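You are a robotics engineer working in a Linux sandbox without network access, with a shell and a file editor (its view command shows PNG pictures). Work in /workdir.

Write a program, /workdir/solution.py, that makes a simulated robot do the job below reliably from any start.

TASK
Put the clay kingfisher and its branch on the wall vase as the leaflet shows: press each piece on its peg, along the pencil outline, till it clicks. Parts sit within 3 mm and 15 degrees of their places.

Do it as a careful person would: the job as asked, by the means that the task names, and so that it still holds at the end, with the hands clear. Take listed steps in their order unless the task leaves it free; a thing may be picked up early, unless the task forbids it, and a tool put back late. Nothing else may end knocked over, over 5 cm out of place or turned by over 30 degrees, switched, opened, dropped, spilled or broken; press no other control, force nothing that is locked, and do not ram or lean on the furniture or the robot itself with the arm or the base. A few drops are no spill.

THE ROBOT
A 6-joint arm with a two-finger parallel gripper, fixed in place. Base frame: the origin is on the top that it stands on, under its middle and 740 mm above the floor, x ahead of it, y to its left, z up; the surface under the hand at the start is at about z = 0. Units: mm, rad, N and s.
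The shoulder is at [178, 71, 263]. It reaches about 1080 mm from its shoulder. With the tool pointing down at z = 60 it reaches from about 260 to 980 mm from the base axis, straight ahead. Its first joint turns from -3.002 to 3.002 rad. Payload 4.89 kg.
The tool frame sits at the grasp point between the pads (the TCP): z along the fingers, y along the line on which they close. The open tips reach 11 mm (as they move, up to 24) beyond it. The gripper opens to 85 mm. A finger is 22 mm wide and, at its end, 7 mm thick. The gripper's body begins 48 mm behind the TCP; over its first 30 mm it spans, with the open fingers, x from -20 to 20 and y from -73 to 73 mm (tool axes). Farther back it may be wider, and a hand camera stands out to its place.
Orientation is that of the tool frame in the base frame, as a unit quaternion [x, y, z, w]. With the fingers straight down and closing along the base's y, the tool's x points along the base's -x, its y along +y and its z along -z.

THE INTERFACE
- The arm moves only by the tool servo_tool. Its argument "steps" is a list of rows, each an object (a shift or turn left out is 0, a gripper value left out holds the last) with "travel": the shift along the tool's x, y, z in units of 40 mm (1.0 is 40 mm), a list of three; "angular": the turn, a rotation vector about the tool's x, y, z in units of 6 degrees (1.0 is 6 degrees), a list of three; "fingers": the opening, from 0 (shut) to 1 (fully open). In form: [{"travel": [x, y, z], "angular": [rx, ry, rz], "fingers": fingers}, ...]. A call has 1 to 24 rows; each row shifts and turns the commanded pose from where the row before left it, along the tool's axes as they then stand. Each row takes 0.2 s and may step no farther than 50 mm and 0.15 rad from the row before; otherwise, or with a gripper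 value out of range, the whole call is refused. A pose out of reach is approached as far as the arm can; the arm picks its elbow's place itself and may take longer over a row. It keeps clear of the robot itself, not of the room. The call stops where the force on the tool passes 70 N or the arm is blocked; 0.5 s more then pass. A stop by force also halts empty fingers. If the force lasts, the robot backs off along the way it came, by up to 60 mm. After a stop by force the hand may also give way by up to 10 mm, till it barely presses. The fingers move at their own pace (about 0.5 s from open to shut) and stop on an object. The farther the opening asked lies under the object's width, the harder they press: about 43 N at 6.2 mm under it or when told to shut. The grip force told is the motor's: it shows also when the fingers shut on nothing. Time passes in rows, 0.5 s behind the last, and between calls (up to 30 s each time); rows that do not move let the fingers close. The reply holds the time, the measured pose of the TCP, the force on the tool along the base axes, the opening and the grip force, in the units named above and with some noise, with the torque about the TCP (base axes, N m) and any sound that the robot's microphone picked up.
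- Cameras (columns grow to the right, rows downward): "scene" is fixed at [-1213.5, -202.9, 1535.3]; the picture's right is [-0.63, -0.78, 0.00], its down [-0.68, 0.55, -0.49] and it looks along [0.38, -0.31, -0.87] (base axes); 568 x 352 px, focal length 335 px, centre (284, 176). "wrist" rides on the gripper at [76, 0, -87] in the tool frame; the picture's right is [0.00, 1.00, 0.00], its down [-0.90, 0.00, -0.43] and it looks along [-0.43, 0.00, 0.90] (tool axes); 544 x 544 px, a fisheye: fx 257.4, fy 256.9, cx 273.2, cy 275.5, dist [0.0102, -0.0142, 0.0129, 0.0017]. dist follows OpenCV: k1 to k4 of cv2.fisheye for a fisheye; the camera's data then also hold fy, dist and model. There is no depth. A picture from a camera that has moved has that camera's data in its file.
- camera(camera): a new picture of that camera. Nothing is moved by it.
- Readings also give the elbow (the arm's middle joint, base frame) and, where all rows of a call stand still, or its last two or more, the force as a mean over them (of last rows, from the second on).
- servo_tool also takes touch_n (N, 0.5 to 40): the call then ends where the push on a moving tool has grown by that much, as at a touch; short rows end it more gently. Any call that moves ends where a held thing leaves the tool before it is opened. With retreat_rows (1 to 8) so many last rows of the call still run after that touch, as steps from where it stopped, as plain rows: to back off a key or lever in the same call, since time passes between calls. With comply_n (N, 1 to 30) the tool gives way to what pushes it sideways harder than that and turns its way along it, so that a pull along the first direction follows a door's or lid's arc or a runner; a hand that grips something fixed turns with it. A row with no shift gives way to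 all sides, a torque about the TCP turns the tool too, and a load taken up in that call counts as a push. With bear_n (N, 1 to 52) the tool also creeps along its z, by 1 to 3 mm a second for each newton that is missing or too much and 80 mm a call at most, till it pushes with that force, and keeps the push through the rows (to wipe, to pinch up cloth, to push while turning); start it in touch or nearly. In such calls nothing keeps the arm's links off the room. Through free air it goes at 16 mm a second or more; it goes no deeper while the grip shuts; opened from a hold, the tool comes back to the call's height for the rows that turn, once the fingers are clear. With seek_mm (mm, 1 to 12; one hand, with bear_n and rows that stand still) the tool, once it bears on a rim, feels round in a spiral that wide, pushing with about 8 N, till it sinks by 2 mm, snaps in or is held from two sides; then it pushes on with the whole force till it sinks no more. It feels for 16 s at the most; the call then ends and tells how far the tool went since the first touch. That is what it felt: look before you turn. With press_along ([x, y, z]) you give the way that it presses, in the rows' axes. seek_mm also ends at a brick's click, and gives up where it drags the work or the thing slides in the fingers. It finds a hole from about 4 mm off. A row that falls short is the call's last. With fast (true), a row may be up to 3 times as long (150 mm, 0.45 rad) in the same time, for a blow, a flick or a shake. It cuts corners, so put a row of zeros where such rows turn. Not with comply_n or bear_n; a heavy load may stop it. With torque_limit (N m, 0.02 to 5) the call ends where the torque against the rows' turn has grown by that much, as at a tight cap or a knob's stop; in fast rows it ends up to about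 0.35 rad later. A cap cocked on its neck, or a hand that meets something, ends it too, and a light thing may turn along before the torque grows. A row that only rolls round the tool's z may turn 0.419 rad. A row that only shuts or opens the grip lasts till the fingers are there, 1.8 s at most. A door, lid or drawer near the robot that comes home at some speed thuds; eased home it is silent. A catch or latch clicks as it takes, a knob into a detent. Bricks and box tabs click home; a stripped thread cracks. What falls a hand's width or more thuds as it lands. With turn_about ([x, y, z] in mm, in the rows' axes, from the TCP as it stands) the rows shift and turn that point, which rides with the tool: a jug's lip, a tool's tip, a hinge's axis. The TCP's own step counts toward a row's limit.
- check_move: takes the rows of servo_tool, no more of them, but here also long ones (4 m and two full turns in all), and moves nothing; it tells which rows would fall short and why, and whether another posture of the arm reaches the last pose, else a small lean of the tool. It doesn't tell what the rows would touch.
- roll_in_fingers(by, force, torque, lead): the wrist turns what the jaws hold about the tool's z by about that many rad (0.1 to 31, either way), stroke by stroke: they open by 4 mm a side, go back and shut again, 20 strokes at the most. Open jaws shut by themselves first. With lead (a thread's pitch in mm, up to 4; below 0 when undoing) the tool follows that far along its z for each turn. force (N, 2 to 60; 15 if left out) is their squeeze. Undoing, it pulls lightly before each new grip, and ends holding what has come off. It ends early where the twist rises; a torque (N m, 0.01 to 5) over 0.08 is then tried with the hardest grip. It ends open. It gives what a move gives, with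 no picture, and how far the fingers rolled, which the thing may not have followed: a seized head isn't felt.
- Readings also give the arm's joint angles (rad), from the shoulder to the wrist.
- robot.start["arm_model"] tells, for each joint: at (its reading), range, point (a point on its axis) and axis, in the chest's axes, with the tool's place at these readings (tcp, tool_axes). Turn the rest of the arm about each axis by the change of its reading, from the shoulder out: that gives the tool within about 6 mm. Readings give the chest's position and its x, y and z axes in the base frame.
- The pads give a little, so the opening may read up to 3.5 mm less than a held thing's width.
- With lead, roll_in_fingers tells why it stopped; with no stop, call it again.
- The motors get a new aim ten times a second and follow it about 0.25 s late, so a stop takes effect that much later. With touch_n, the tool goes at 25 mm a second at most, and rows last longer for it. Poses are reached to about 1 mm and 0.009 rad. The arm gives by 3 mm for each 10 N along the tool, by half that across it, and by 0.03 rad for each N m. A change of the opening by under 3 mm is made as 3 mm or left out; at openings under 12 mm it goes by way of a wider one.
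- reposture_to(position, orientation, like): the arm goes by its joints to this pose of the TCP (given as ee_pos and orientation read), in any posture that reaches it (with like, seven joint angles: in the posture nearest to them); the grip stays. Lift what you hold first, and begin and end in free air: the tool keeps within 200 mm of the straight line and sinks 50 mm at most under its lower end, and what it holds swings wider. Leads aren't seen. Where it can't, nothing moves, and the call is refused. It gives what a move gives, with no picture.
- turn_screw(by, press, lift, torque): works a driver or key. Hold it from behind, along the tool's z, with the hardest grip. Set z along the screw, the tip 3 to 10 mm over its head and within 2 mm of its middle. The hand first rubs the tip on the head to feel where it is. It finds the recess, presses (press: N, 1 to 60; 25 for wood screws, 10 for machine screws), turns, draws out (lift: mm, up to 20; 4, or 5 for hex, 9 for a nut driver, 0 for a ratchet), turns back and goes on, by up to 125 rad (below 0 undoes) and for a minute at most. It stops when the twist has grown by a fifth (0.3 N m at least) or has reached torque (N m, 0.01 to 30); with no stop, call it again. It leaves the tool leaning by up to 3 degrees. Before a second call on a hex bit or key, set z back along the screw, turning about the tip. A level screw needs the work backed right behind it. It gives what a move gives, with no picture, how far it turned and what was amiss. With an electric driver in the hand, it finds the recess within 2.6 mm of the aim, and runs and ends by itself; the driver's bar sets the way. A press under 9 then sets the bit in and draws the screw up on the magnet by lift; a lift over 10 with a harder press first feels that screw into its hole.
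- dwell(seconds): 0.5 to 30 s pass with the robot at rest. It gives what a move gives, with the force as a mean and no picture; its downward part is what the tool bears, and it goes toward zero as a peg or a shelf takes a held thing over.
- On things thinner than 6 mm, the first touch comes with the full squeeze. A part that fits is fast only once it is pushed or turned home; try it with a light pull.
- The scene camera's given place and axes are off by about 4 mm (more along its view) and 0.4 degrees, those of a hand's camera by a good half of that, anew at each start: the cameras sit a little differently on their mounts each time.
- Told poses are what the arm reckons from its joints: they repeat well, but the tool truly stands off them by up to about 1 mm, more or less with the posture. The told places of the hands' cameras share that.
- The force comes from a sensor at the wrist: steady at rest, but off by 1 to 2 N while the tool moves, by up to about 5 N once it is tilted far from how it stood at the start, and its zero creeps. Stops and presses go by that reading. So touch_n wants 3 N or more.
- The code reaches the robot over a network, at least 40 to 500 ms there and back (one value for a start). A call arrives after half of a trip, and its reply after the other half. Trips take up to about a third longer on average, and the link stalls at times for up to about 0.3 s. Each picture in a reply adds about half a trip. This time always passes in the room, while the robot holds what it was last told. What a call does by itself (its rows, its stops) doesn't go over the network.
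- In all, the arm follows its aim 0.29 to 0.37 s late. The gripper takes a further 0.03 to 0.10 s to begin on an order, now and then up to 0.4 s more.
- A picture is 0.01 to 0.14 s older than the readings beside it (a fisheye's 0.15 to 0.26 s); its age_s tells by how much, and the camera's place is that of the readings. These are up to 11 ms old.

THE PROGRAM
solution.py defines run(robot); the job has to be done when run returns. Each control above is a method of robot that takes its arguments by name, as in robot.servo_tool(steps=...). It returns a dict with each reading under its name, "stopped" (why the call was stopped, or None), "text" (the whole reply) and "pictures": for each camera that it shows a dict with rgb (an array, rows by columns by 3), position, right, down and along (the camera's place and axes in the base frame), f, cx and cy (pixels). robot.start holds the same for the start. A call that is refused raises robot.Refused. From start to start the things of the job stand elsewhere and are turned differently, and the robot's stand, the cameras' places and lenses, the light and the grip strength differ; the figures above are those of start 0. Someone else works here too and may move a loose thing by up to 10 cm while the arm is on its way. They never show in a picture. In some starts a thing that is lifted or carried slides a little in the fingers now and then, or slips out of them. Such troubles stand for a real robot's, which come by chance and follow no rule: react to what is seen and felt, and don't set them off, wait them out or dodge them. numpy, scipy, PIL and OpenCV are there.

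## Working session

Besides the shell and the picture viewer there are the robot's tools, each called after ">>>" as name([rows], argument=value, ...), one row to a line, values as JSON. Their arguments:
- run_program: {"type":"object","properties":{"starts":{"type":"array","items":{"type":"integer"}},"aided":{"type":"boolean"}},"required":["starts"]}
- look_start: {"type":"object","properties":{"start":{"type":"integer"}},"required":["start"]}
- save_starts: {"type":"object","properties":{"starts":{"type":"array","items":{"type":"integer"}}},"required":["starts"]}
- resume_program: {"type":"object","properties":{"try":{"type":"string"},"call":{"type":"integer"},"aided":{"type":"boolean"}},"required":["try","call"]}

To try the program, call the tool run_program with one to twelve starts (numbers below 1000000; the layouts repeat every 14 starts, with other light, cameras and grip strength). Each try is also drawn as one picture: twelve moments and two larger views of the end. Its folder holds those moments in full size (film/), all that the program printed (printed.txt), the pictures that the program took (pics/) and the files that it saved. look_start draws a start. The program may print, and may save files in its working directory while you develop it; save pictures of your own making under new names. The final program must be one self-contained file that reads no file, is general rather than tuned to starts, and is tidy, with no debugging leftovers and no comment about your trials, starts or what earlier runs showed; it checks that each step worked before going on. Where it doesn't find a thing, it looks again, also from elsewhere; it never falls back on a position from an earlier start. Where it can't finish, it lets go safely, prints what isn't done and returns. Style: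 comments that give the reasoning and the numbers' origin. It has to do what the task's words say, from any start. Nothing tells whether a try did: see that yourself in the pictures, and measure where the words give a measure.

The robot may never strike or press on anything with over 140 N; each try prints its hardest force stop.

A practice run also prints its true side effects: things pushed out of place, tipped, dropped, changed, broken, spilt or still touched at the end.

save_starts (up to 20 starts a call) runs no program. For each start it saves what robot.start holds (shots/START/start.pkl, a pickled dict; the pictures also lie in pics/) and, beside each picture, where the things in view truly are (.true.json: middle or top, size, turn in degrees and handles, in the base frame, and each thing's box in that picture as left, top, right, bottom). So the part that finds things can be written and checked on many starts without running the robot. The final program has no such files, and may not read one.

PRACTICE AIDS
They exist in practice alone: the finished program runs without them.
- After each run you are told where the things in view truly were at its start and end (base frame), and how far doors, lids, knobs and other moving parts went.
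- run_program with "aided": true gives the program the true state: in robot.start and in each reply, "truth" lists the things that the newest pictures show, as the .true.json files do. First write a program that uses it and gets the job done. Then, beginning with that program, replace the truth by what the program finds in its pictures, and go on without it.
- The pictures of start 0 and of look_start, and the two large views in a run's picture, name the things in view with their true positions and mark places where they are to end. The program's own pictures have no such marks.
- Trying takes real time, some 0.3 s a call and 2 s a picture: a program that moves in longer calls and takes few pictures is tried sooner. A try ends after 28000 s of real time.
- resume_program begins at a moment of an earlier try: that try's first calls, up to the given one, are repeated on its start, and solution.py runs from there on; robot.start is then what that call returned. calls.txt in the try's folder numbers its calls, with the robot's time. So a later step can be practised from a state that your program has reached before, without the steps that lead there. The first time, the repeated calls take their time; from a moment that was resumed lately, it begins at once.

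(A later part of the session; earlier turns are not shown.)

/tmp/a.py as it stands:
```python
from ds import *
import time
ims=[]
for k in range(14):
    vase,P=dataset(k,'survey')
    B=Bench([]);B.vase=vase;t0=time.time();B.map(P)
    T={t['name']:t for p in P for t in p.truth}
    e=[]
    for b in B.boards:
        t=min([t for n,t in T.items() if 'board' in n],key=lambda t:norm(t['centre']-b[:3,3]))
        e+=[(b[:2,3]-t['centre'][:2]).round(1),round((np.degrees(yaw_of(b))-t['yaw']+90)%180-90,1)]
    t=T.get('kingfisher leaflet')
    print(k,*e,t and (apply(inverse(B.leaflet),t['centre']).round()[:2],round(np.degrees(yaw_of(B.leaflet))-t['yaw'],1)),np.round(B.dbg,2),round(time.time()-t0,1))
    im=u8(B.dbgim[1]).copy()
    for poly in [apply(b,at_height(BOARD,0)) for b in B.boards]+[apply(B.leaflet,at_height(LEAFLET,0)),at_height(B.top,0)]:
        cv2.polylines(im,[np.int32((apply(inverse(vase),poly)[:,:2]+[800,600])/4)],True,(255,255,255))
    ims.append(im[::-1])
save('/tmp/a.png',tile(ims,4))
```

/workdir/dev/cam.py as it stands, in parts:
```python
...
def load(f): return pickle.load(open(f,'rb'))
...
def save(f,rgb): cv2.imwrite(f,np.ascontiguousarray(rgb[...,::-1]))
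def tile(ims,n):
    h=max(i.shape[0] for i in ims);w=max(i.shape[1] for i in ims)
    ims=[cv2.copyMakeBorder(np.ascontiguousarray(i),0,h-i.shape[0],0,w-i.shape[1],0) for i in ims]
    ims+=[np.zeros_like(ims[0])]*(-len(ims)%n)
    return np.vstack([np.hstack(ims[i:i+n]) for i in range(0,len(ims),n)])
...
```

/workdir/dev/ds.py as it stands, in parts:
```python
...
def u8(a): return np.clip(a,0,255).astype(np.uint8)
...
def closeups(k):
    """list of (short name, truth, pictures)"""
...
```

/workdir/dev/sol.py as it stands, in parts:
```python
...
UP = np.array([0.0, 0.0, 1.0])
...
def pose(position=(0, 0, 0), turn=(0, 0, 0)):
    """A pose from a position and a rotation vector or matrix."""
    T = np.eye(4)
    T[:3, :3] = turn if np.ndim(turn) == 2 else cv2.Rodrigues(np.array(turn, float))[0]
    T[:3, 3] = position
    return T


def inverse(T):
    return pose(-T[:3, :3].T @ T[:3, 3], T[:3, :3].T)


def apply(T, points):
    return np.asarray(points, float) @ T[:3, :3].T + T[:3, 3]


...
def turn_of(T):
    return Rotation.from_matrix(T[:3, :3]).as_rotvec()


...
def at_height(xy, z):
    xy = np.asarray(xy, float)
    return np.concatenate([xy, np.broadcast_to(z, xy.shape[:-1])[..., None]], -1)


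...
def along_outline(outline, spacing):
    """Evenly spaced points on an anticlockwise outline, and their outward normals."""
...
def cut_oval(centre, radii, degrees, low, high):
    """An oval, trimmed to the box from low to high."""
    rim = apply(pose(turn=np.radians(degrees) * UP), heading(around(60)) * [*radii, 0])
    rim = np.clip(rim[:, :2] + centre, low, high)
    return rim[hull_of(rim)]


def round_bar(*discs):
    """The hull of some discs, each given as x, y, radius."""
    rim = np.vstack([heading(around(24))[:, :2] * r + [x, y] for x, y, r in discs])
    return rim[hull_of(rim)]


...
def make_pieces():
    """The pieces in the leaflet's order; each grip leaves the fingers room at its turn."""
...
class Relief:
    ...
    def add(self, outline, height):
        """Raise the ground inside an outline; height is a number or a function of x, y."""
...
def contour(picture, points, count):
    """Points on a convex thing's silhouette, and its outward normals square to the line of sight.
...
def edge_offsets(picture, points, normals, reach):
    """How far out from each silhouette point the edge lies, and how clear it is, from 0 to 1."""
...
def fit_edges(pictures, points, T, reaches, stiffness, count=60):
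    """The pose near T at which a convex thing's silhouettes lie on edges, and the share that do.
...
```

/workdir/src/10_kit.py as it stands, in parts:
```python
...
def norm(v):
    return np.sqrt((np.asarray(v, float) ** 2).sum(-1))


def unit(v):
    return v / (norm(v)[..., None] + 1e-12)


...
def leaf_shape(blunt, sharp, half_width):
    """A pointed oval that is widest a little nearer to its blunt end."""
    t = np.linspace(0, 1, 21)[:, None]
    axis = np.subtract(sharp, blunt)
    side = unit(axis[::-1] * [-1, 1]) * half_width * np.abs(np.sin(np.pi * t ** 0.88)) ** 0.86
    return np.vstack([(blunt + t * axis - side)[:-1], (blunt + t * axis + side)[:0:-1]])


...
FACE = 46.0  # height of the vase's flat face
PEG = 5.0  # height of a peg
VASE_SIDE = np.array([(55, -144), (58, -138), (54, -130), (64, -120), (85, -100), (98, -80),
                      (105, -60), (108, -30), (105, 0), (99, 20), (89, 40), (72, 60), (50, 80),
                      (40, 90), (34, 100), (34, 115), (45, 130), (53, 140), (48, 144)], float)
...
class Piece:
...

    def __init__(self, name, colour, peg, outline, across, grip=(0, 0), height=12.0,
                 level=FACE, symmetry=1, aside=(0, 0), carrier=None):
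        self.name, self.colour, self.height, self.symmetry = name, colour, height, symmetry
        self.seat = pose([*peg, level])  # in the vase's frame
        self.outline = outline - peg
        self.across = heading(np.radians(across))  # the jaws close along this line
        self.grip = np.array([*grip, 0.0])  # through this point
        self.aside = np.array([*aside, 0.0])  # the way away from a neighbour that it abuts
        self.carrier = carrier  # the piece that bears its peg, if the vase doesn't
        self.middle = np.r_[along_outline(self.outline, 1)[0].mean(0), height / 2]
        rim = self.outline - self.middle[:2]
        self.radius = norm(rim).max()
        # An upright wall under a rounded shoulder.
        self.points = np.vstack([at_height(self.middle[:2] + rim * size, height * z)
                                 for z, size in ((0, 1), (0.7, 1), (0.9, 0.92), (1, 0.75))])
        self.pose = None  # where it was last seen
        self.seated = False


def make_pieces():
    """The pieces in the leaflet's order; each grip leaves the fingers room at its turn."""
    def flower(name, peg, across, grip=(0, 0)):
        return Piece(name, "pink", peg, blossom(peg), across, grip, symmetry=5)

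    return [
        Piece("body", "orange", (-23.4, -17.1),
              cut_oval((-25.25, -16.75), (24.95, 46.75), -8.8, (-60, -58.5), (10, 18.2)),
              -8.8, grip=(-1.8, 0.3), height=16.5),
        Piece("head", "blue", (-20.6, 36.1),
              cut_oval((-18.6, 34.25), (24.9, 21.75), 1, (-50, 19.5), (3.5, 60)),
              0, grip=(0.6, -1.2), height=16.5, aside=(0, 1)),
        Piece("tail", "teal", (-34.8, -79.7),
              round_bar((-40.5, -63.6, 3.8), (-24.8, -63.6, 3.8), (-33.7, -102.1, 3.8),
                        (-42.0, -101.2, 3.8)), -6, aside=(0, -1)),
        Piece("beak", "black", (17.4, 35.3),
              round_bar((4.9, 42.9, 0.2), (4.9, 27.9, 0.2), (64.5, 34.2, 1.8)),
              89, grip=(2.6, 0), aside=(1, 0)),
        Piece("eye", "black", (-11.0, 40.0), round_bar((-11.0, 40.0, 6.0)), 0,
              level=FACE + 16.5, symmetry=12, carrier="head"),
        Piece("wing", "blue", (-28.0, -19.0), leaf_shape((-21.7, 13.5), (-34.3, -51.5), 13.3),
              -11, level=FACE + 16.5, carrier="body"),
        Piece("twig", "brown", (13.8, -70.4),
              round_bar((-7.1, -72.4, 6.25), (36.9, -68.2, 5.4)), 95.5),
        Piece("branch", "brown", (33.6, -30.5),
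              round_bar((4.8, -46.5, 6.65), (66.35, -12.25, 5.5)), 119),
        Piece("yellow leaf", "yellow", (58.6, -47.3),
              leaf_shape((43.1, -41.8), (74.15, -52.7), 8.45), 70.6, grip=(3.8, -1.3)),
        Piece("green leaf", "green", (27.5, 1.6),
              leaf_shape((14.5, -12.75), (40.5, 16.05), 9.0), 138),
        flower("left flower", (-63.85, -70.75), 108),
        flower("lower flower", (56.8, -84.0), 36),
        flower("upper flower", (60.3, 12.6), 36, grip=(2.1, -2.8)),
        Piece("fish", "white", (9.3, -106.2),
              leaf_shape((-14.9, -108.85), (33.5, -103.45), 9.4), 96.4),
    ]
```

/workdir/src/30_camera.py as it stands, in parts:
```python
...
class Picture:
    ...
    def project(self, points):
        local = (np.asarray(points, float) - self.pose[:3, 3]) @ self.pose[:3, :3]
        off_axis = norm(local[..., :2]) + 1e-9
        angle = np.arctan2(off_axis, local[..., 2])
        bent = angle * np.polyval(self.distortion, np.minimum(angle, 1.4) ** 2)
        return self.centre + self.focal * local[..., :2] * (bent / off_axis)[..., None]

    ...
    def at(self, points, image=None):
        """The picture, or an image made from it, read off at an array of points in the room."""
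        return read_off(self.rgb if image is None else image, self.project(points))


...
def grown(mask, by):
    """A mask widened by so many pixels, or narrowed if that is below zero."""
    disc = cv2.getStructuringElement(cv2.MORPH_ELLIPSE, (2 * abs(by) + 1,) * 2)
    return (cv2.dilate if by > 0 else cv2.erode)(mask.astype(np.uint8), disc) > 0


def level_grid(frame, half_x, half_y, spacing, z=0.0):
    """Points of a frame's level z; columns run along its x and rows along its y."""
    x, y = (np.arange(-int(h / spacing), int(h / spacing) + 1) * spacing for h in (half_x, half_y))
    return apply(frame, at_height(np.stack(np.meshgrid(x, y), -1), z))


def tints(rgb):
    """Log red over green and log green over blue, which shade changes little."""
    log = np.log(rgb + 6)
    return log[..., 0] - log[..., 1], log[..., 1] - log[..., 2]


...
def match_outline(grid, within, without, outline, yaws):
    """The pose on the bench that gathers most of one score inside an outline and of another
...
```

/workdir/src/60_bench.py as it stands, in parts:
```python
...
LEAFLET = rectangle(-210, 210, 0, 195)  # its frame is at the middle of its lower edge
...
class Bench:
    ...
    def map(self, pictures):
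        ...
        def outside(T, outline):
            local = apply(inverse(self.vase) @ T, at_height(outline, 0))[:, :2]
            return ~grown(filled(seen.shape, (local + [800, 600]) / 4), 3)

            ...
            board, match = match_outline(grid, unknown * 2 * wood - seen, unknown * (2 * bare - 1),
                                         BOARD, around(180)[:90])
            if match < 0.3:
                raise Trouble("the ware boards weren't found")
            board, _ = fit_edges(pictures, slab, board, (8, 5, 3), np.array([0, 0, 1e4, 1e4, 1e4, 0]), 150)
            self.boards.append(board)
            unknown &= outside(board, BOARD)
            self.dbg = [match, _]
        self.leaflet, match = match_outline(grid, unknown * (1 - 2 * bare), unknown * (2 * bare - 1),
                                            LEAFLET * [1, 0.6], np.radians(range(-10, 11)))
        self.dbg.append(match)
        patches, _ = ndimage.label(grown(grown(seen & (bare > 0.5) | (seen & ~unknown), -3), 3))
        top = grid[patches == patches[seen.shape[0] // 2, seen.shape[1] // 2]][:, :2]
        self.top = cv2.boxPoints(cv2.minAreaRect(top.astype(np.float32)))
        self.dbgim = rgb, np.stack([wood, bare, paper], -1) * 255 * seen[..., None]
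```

View /tmp/a.png

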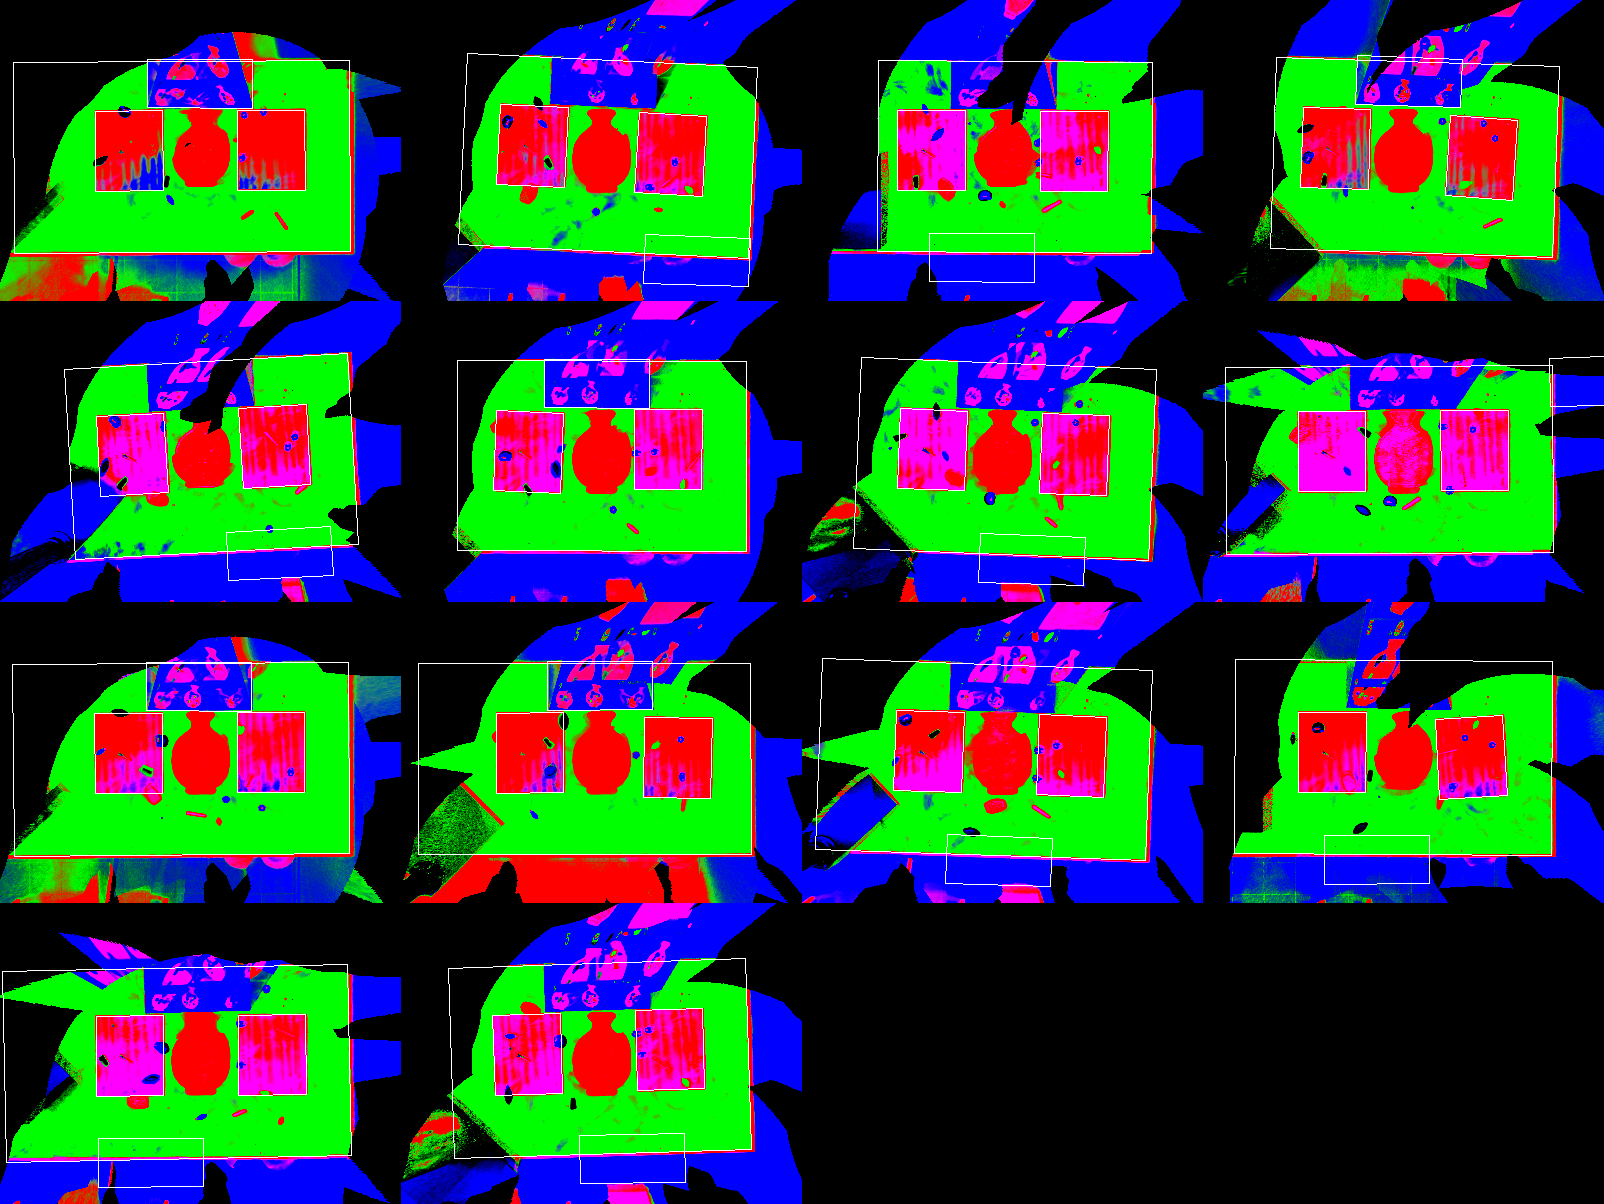

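```bash
cd /workdir; python - <<'E'
s=open('src/60_bench.py').read()
a=s.index('        self.leaflet, match =')
s=s[:a]+'''        patches, _ = ndimage.label(grown(grown(seen & ((bare > 0.5) | ~unknown), -3), 3))
        top = grid[patches == np.bincount(patches[patches > 0]).argmax()][:, :2]
        self.top = cv2.boxPoints(cv2.minAreaRect(top.astype(np.float32)))
        unknown &= ~outside(np.eye(4), self.top)
        self.leaflet, match = match_outline(grid, unknown * (1 - 2 * bare), unknown * (2 * bare - 1),
                                            LEAFLET * [1, 0.6], np.radians(range(-10, 11)))
        self.dbg.append(match)
        self.dbgim = rgb, np.stack([wood, bare, paper], -1) * 255 * seen[..., None]


'''
open('src/60_bench.py','w').write(s)
E
dev/py /tmp/a.py | cut -d'(' -f2-
cat >> dev/ds.py <<'E'
def kit(): return {('flower' if 'flower' in p.name else p.name):p for p in make_pieces()}
def true_pose(pc,t):
    o=pc.outline;c=np.r_[(o.max(0)+o.min(0))/2,0]
    return pose([*t['centre'][:2],t['foot_top_z'][0]],np.radians(t['yaw'])*UP)@pose(-c)
_ALL=[]
def allclose():
    if not _ALL:
        for k in range(14):
            vase,C=closeups(k);_ALL.extend((k,vase,n,t,Q) for n,t,Q in C)
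    return _ALL
E
cat > /tmp/b.py <<'E'
from ds import *
import time
K=kit();A=allclose()
def ev(show=False):
    R={}
    rng=np.random.default_rng(0)
    for k,vase,n,t,Q in A:
        if t['tilt']>0 or len(Q)<3: continue
        pc=K[n];T0=true_pose(pc,t)
        T,s=fit_edges(Q[:3],pc.points,T0@pose(rng.normal(0,1,3),rng.normal(0,.04,3)),(4,3,2,1.5,1.2,1.2),np.zeros(6))
        D=inverse(T0)@T
        R.setdefault(n,[]).append([*(apply(D,pc.middle)-pc.middle),*np.degrees(turn_of(D)),s])
    if show:
        for n,v in R.items(): v=np.array(v);print(n.ljust(12),np.median(v,0).round(1),v.std(0).round(1),np.percentile(v[:,6],[0,50]).round(2))
    v=np.vstack([np.array(v)-np.median(v,0) for n,v in R.items()])
    return np.abs(v).mean(0).round(2)
np.set_printoptions(suppress=True)
t0=time.time();print(ev(True),time.time()-t0)
E
dev/py /tmp/b.py
```

```text
array([-0., 93.]), np.float64(-0.3)) [0.61 0.58 0.55] 1.5
array([ 3., 98.]), np.float64(-1.1)) [0.73 0.53 0.55] 1.5
array([ 1., 97.]), np.float64(0.3)) [0.79 0.48 0.4 ] 1.5
array([-1., 94.]), np.float64(-0.3)) [0.67 0.54 0.62] 1.6
4 [1.8 0.1] -0.2 [ 0.  -0.2] -0.1 None [0.58 0.43 0.44] 1.5
array([ 2., 97.]), np.float64(0.2)) [0.81 0.6  0.59] 1.6
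array([ 5., 98.]), np.float64(0.3)) [0.79 0.54 0.56] 1.5
array([ 1., 94.]), np.float64(-0.4)) [0.83 0.56 0.51] 1.5
array([-0., 97.]), np.float64(-0.4)) [0.75 0.5  0.59] 1.6
array([ 5., 94.]), np.float64(-0.2)) [0.8  0.53 0.6 ] 1.6
array([ 2., 98.]), np.float64(-0.9)) [0.78 0.44 0.58] 1.6
array([ 3., 97.]), np.float64(0.3)) [0.82 0.49 0.32] 1.6
array([-1., 95.]), np.float64(-0.5)) [0.79 0.5  0.55] 1.6
array([ 1., 94.]), np.float64(-0.9)) [0.78 0.49 0.57] 1.7bash:  2749 Killed                     dev/py /tmp/b.py
```

```bash
cd /workdir; free -m | head -2; cat /sys/fs/cgroup/memory.max; python - <<'E'
s=open('dev/ds.py').read()
s=s[:s.index('_ALL=[]')]+'''def allclose(ks=range(14)):
    for k in ks:
        vase,C=closeups(k)
        for n,t,Q in C: yield k,vase,n,t,Q
np.set_printoptions(suppress=True,linewidth=200,legacy='1.25')
'''
open('dev/ds.py','w').write(s)
E
cat > /tmp/b.py <<'E'
from ds import *
import time
K=kit()
V=[(.07,.6,.25),(.04,.6,.25),(.12,.6,.25),(.2,.6,.25),(.12,.3,.25),(.12,1,.25),(.12,.6,.1),(.12,.6,.5)]
R={v:{} for v in V}
rng=np.random.default_rng(0)
t0=time.time()
for k,vase,n,t,Q in allclose():
    if t['tilt']>0 or len(Q)<3: continue
    pc=K[n];T0=true_pose(pc,t);T1=T0@pose(rng.normal(0,1,3),rng.normal(0,.04,3))
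    for v in V:
        sol.EPS,sol.CALM,sol.NEAR=v
        T,s=fit_edges(Q[:3],pc.points,T1,(4,3,2,1.5,1.2,1.2),np.zeros(6))
        D=inverse(T0)@T
        R[v].setdefault(n,[]).append([*(apply(D,pc.middle)-pc.middle),*np.degrees(turn_of(D)),s])
for n,v in R[V[2]].items(): v=np.array(v);print(n.ljust(12),np.median(v,0).round(1),v.std(0).round(1),np.percentile(v[:,6],[0,50]).round(2))
for w in V:
    v=np.vstack([np.array(v)-np.median(v,0) for n,v in R[w].items() if n!='eye']);print(w,np.abs(v).mean(0).round(2))
print(time.time()-t0)
E
dev/py /tmp/b.py
```

```text
               total        used        free      shared  buff/cache   available
Mem:            3984         238        3844          13          52        3746
branch       [-0.1  0.2 -1.  -0.5 -0.1 -0.3  0.7] [1.  0.4 0.6 2.  1.  0.5 0.1] [0.62 0.71]
flower       [-0.1  0.2 -1.2  0.9 -0.6  0.1  0.8] [0.7 0.8 0.5 2.  2.6 0.6 0. ] [0.66 0.78]
twig         [ 0.  -0.3 -1.3 -1.7  0.3 -0.4  0.7] [0.7 0.9 0.6 2.2 1.2 0.4 0.1] [0.55 0.68]
green leaf   [-0.3  0.3 -1.2  0.5  1.2  0.3  0.8] [0.8 0.6 0.6 1.8 2.1 0.5 0.1] [0.64 0.78]
fish         [ 0.2  0.3 -0.7 -0.7  0.3 -0.4  0.6] [0.9 0.8 0.3 2.2 1.1 0.3 0.1] [0.42 0.6 ]
body         [ 0.1 -0.3 -3.3 -0.5 -1.   0.   0.7] [0.7 0.5 0.2 0.9 1.9 0.4 0. ] [0.6  0.67]
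eye          [ 0.4 -0.1 -1.6  0.8 -1.5  3.1  0.6] [0.7 0.7 0.4 2.8 2.8 6.2 0. ] [0.52 0.59]
beak         [ 0.1 -0.3 -1.6 -2.2  0.1 -0.2  0.7] [0.9 0.6 0.5 2.1 0.5 0.3 0.1] [0.62 0.72]
head         [ 0.7 -0.3 -3.8 -2.5  0.7 -0.6  0.7] [0.9 0.6 0.3 1.9 4.  0.6 0. ] [0.57 0.65]
wing         [-0.3 -0.1 -0.6  0.2  1.1 -0.9  0.7] [0.6 0.7 0.4 0.9 2.6 0.5 0.1] [0.6  0.74]
yellow leaf  [-0.   0.4 -1.3  0.6 -0.3 -0.7  0.8] [0.6 0.7 0.6 2.  1.7 0.5 0. ] [0.64 0.76]
tail         [-0.1  0.3 -1.3  0.5 -0.4 -0.3  0.7] [0.8 0.7 0.4 0.8 2.3 0.4 0. ] [0.64 0.72]
(0.07, 0.6, 0.25) [0.61 0.53 0.36 1.42 1.57 0.39 0.04]
(0.04, 0.6, 0.25) [0.61 0.53 0.37 1.49 1.55 0.42 0.04]
(0.12, 0.6, 0.25) [0.61 0.53 0.37 1.4  1.57 0.39 0.04]
(0.2, 0.6, 0.25) [0.61 0.53 0.37 1.4  1.59 0.4  0.05]
(0.12, 0.3, 0.25) [0.61 0.53 0.37 1.43 1.59 0.39 0.04]
(0.12, 1, 0.25) [0.61 0.53 0.37 1.39 1.57 0.38 0.04]
(0.12, 0.6, 0.1) [0.61 0.53 0.37 1.39 1.56 0.39 0.04]
(0.12, 0.6, 0.5) [0.61 0.53 0.37 1.41 1.58 0.39 0.04]
18.97504997253418cat: /sys/fs/cgroup/memory.max: No such file or directory
```

```bash
cd /workdir; cat >> dev/ds.py <<'E'
def crop(p,c,half,size=260,curves=(),dots=None):
    d=unit(c-p.pose[:3,3]);r=unit(np.cross(d,UP+[1e-3,0,0]));u=np.cross(d,r)
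    a=(np.arange(size)+.5)/size*2*half-half
    g=c+a[None,:,None]*r+a[:,None,None]*u
    im=u8(cv2.remap(p.rgb,p.project(g).astype(np.float32),None,cv2.INTER_CUBIC)).copy()
    D=norm(c-p.pose[:3,3])
    for P,col in zip(curves,((255,0,0),(0,255,255),(255,255,0))):
        s=P-p.pose[:3,3];uv=(np.c_[s@r,s@u]/(s@d)[:,None]*D+half)/(2*half)*size-.5
        for q in uv: cv2.circle(im,(int(q[0]*16),int(q[1]*16)),12,col,-1,cv2.LINE_AA,4)
    return im
E
sed -i 's/, height=16.5//; s/FACE + 16.5/FACE + 12/' src/10_kit.py
cat > /tmp/a.py <<'E'
from ds import *
K=kit();ims=[];seen=set()
for k,vase,n,t,Q in allclose([11,1,2]):
    if t['tilt']>0 or len(Q)<3 or n in seen: continue
    seen.add(n);pc=K[n];T,s=fit_edges(Q,pc.points,true_pose(pc,t),(4,3,2,1.5,1.2,1.2),np.zeros(6))
    for q in Q[1:3]: ims.append(crop(q,apply(T,pc.middle),pc.radius+5,265,[contour(q,apply(T,pc.points),40)[0]]))
save('/tmp/a.png',tile(ims,6))
E
dev/py /tmp/a.py
```

```text
(no output)
```

View /tmp/a.png

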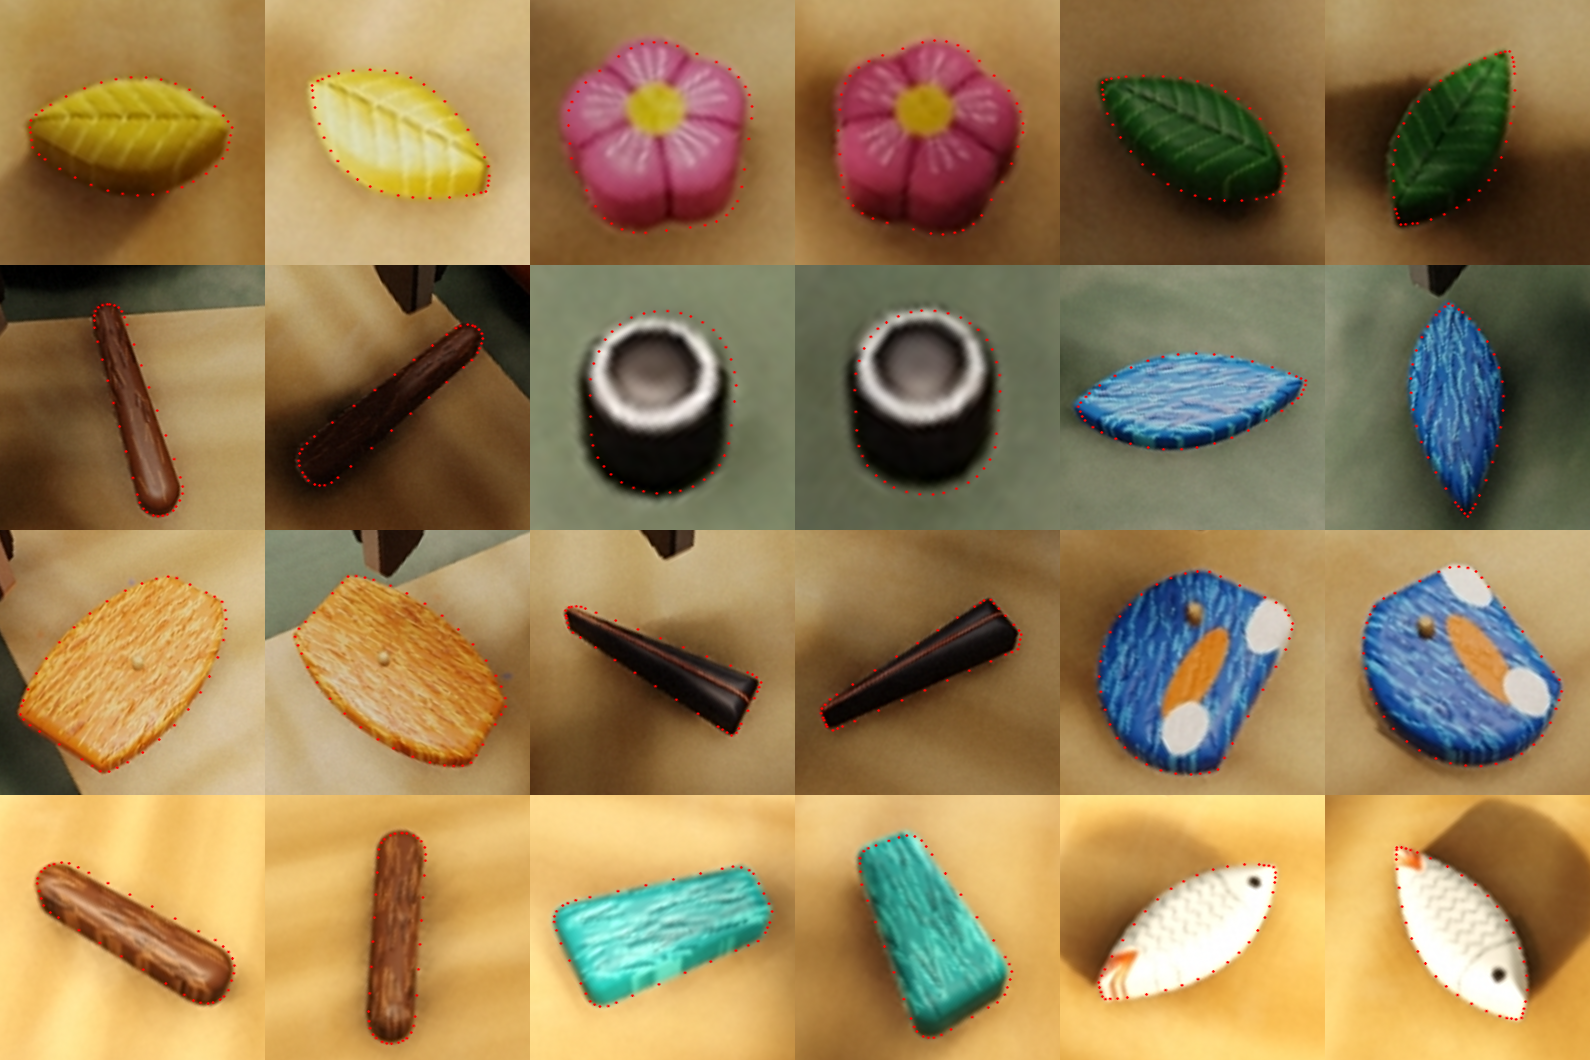

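```bash
cd /workdir; cat > dev/shapedata.py <<'E'
from ds import *
K=kit();D={n:[] for n in K}
for k,vase,n,t,Q in allclose():
    if t['tilt']>0 or len(Q)<3: continue
    pc=K[n];T,s=fit_edges(Q,pc.points,true_pose(pc,t),(3,2,1.5,1.5),np.array([0,0,1e4,1e4,1e4,0]))
    for q in Q:
        rim,nn=contour(q,apply(T,pc.points),80);off,cl,seen=edge_offsets(q,rim,nn,1.8)
        m=apply(inverse(T),rim[seen]+off[:,None]*nn[seen]);N=nn[seen]@T[:3,:3];ok=cl>.6
        D[n].append((m[ok],N[ok],k))
pickle.dump(D,open('/tmp/shapedata.pk','wb'))
E
dev/py dev/shapedata.py
cat > /tmp/a.py <<'E'
from ds import *
K=kit();D=pickle.load(open('/tmp/shapedata.pk','rb'))
def resid(pts,V):
    out=[]
    for m,N,k in V:
        r=(N@pts.T).max(1)-(N*m).sum(1)
        w=np.ones(len(r))
        for _ in range(2):
            s=np.linalg.solve(N.T*w@N+np.eye(3)*1.0,N.T*w@r);w=1/(1+((r-N@s)/.3)**2)
        out.append(np.r_[r-N@s,.5*s])
    return np.concatenate(out)
for n,pc in K.items():
    V=D[n][::1 if n!='flower' else 3];res=[]
    for mode in('scale','radial'):
        def pts(x):
            rim=pc.outline-pc.middle[:2];L=[]
            for a in np.radians([0,30,60,90]):
                ins=x[2]*(1-np.cos(a));z=12-x[1]*(1-np.sin(a))
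                L.append(at_height(pc.middle[:2]+(rim*(1-ins/10) if mode=='scale' else rim-unit(rim)*ins),z))
            return np.vstack(L+[at_height(pc.outline,0)])
        def f(x):
            return resid(pts(x),[(m-x[0]*N*[1,1,0],N,k) for m,N,k in V])
        r=least_squares(f,[0,4,3],loss='cauchy',f_scale=.2,diff_step=None,max_nfev=15)
        res+=[mode,r.x.round(2),round(r.cost,1),np.median(abs(r.fun)).round(3)]
    print(n.ljust(12),*res)
E
dev/py /tmp/a.py
```

```text
body         scale [-0.16  3.14  2.96] 32.7 0.098 radial [-0.05  3.75  7.86] 32.4 0.096
head         scale [-0.13  3.36  3.34] 46.7 0.115 radial [-0.01  4.7   4.94] 49.0 0.12
tail         scale [-0.38  3.17  5.79] 34.7 0.108 radial [-0.38  3.18 12.96] 34.7 0.108
beak         scale [-0.13  3.86  8.2 ] 34.5 0.089 radial [-0.13  3.87 25.93] 34.5 0.089
eye          scale [0.29 6.32 5.43] 64.5 0.144 radial [0.25 4.33 6.17] 59.2 0.126
wing         scale [0.05 3.75 3.31] 53.6 0.133 radial [-0.01  3.06 12.74] 54.2 0.135
twig         scale [-0.03  3.5   9.36] 27.6 0.102 radial [-0.03  3.51 21.  ] 27.6 0.103
branch       scale [-0.08  3.56  9.12] 35.3 0.088 radial [-0.08  3.56 33.64] 35.3 0.088
yellow leaf  scale [0.03 3.76 5.67] 54.2 0.104 radial [-0.01  3.24  8.73] 54.5 0.102
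green leaf   scale [-0.12  3.53  6.19] 41.8 0.096 radial [-0.13  3.34 10.  ] 41.3 0.094
flower       scale [0.01 5.25 3.08] 43.1 0.113 radial [0.02 5.32 3.7 ] 42.8 0.112
fish         scale [0.01 3.52 3.78] 42.2 0.119 radial [0.06 4.2  4.6 ] 45.2 0.13
```

```bash
cd /workdir; cat > /tmp/a.py <<'E'
from ds import *
K=kit();D=pickle.load(open('/tmp/shapedata.pk','rb'))
def resid(pts,V):
    out=[]
    for m,N,k in V:
        r=(N@pts.T).max(1)-(N*m).sum(1)
        J=np.c_[N,np.cross(m,N)[:,2]/30];w=np.ones(len(r))
        for _ in range(2):
            s=np.linalg.solve(J.T*w@J+np.eye(4)*.5,J.T*w@r);w=1/(1+((r-J@s)/.3)**2)
        out.append(np.r_[r-J@s,.3*s])
    return np.concatenate(out)
def solid(o):
    c=along_outline(o,1)[0].mean(0)
    return np.vstack([at_height(c+(o-c)*s,z) for z,s in((0,1),(8.3,1),(10.2,.93),(11.5,.76),(12,.5))])
def lf(x,p=.88,q=.86):
    blunt,sharp=np.array(x[:2]),np.array(x[2:4]);t=np.linspace(0,1,21)[:,None];axis=sharp-blunt
    side=unit(axis[::-1]*[-1,1])*x[4]*np.abs(np.sin(np.pi*t**x[5]))**x[6]
    return np.vstack([(blunt+t*axis-side)[:-1],(blunt+t*axis+side)[:0:-1]])
rb=lambda x:round_bar(*np.reshape(x,(-1,3)))
M={'wing':(lf,[-21.7,13.5,-34.3,-51.5,13.3,.88,.86]),'yellow leaf':(lf,[43.1,-41.8,74.15,-52.7,8.45,.88,.86]),'green leaf':(lf,[14.5,-12.75,40.5,16.05,9,.88,.86]),'fish':(lf,[-14.9,-108.85,33.5,-103.45,9.4,.88,.86]),
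'twig':(rb,[-7.1,-72.4,6.25,36.9,-68.2,5.4]),'branch':(rb,[4.8,-46.5,6.65,66.35,-12.25,5.5]),'beak':(rb,[4.9,42.9,.2,4.9,27.9,.2,64.5,34.2,1.8]),
'tail':(rb,[-40.5,-63.6,3.8,-24.8,-63.6,3.8,-33.7,-102.1,3.8,-42,-101.2,3.8]),'eye':(rb,[-11,40,6]),
'body':(lambda x:cut_oval(x[:2],x[2:4],x[4],(-60,x[5]),(10,x[6])),[-25.25,-16.75,24.95,46.75,-8.8,-58.5,18.2]),
'head':(lambda x:cut_oval(x[:2],x[2:4],1,(-50,x[4]),(x[5],60)),[-18.6,34.25,24.9,21.75,19.5,3.5])}
for n,(g,x0) in M.items():
    pc=K[n];x0=np.array(x0,float)
    f=lambda d:np.r_[resid(solid(g(x0+d)-pc.seat[:2,3]),D[n]),.05*d]
    r=least_squares(f,0*x0,loss='cauchy',f_scale=.2,max_nfev=15)
    print(n.ljust(12),(x0+r.x).round(2),r.x.round(1),np.median(abs(f(0*x0))).round(3),np.median(abs(r.fun)).round(3))
E
dev/py /tmp/a.py
```

```text
wing         [-21.66  13.52 -34.29 -51.44  13.47   0.9    0.86] [0.  0.  0.  0.1 0.2 0.  0. ] 0.137 0.112
yellow leaf  [ 43.08 -41.81  74.16 -52.62   8.45   0.89   0.85] [-0.  -0.   0.   0.1  0.   0.  -0. ] 0.094 0.092
green leaf   [ 14.56 -12.69  40.34  15.91   8.85   0.89   0.85] [ 0.1  0.1 -0.2 -0.1 -0.1  0.  -0. ] 0.102 0.084
fish         [ -14.9  -108.91   33.59 -103.49    9.53    0.89    0.88] [-0.  -0.1  0.1 -0.   0.1  0.   0. ] 0.112 0.097
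twig         [ -7.06 -72.47   6.18  36.87 -68.29   5.38] [ 0.  -0.1 -0.1 -0.  -0.1 -0. ] 0.098 0.092
branch       [  4.81 -46.47   6.55  66.37 -12.23   5.33] [ 0.   0.  -0.1  0.   0.  -0.2] 0.097 0.088
beak         [ 6.01 41.64  1.16  5.69 28.6  -0.65 64.36 34.19  1.66] [ 1.1 -1.3  1.   0.8  0.7 -0.9 -0.1 -0.  -0.1] 0.112 0.074
tail         [ -40.02  -63.99    3.97  -25.36  -63.88    3.94  -34.08 -101.97    3.83  -41.53 -100.83    4.  ] [ 0.5 -0.4  0.2 -0.6 -0.3  0.1 -0.4  0.1  0.   0.5  0.4  0.2] 0.164 0.082
eye          [-10.99  39.89   6.04] [ 0.  -0.1  0. ] 0.162 0.167
body         [-25.29 -16.7   24.93  46.78  -8.84 -58.52  18.16] [-0.   0.1 -0.   0.  -0.  -0.  -0. ] 0.09 0.09
head         [-18.55  34.17  24.82  21.88  19.54   3.28] [ 0.  -0.1 -0.1  0.1  0.  -0.2] 0.111 0.095
```

```bash
cd /workdir; python - <<'E'
s=open('src/10_kit.py').read()
s=s.replace('''round_bar((-40.5, -63.6, 3.8), (-24.8, -63.6, 3.8), (-33.7, -102.1, 3.8),
                        (-42.0, -101.2, 3.8))''','''round_bar((-40.0, -64.0, 4.0), (-25.4, -63.9, 4.0), (-34.1, -101.9, 3.9),
                        (-41.5, -100.9, 3.9))''')
s=s.replace("(-34.3, -51.5), 13.3)","(-34.3, -51.5), 13.45)").replace("(-7.1, -72.4, 6.25)","(-7.1, -72.4, 6.2)")
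s=s.replace("(4.8, -46.5, 6.65), (66.35, -12.25, 5.5)","(4.8, -46.5, 6.55), (66.35, -12.25, 5.35)")
s=s.replace("(14.5, -12.75), (40.5, 16.05), 9.0)","(14.6, -12.7), (40.4, 15.9), 8.85)").replace("t ** 0.88","t ** 0.89")
s=s.replace("round_bar((4.9, 42.9, 0.2), (4.9, 27.9, 0.2), (64.5, 34.2, 1.8))","round_bar((5.9, 41.8, 1.0), (5.9, 28.9, 1.0), (64.4, 34.2, 1.7))")
s=s.replace('''        self.points = np.vstack([at_height(self.middle[:2] + rim * size, height * z)
                                 for z, size in ((0, 1), (0.7, 1), (0.9, 0.92), (1, 0.75))])''','''        self.points = np.vstack([at_height(self.middle[:2] + rim * size, z) for z, size in
                                 ((0, 1), (WALL, 1), (10.2, 0.93), (11.5, 0.76), (THICK, 0.5))])''')
s=s.replace("grip=(0, 0), height=12.0,\n                 level=FACE, symmetry=1, aside=(0, 0), carrier=None):","grip=(0, 0),\n                 symmetry=1, aside=(0, 0), carrier=None):")
s=s.replace("self.name, self.colour, self.height, self.symmetry = name, colour, height, symmetry","self.name, self.colour, self.symmetry = name, colour, symmetry")
s=s.replace("pose([*peg, level])","pose([*peg, FACE + (THICK if carrier else 0)])").replace("height / 2]","THICK / 2]")
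s=s.replace("level=FACE + 12, ","")
s=s.replace("PEG = 5.0  # height of a peg\n","PEG = 5.0  # height of a peg\nTHICK, WALL = 12.0, 8.3  # height of a piece and of its upright wall\n")
open('src/10_kit.py','w').write(s)
E
cat > /tmp/a.py <<'E'
from ds import *
K=kit();S={}
for k,vase,n,t,Q in allclose():
    if t['tilt']>0 or len(Q)<3: continue
    pc=K[n];T,s=fit_edges(Q,pc.points,true_pose(pc,t),(3,2,1.5,1.5),np.array([0,0,0,1e4,1e4,0]))
    S.setdefault('z',[]).append(T[2,3]-t['foot_top_z'][0])
    if n not in('body','head','fish','yellow leaf','green leaf','eye','flower','beak'): continue
    for q in Q:
        T1,_=fit_edges([q],pc.points,T,(1.5,1.2),np.array([0,0,1e4,1e4,1e4,0]))
        for z in ((12,16) if n in('body','head') else (11.5,)):
            S.setdefault((n,z),[]).append(q.at(level_grid(T1,25,25,.16,z)))
print(np.mean(S['z']),np.std(S.pop('z')))
ims=[]
for key,v in S.items():
    im=u8(np.mean(v,0)[::-1]).copy();c=im.shape[0]//2
    for d in range(-20,21,5):
        for e in range(-20,21,5): cv2.circle(im,(c+round(d/.16),c+round(e/.16)),2 if d==e==0 else 0,(255,0,0),-1)
    ims.append(im)
    if key[0] in('body','head'):
        m=np.mean(v,0);r,g=tints(m);f=cv2.GaussianBlur(r+g,(0,0),8)-cv2.GaussianBlur(r+g,(0,0),16);f=-f if key[0]=='body' else f
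        if key[0]=='head': f[:c+5]=-9;f[c+50:]=-9;f[:,:c+20]=-9;f[:,c+90:]=-9
        else: f[:c-50]=-9;f[c+50:]=-9;f[:,:c-50]=-9;f[:,c+50:]=-9
        i,j=np.unravel_index(f.argmax(),f.shape);print(key,(j-c)*.16,(i-c)*.16)
save('/tmp/a.png',tile(ims,5))
E
dev/py /tmp/a.py
```

```text
-0.7708182707980166 0.5123658200903294
('body', 12) -6.88 0.48
('body', 16) -6.4 0.32
('head', 12) 9.120000000000001 3.36
('head', 16) 8.96 3.36
```

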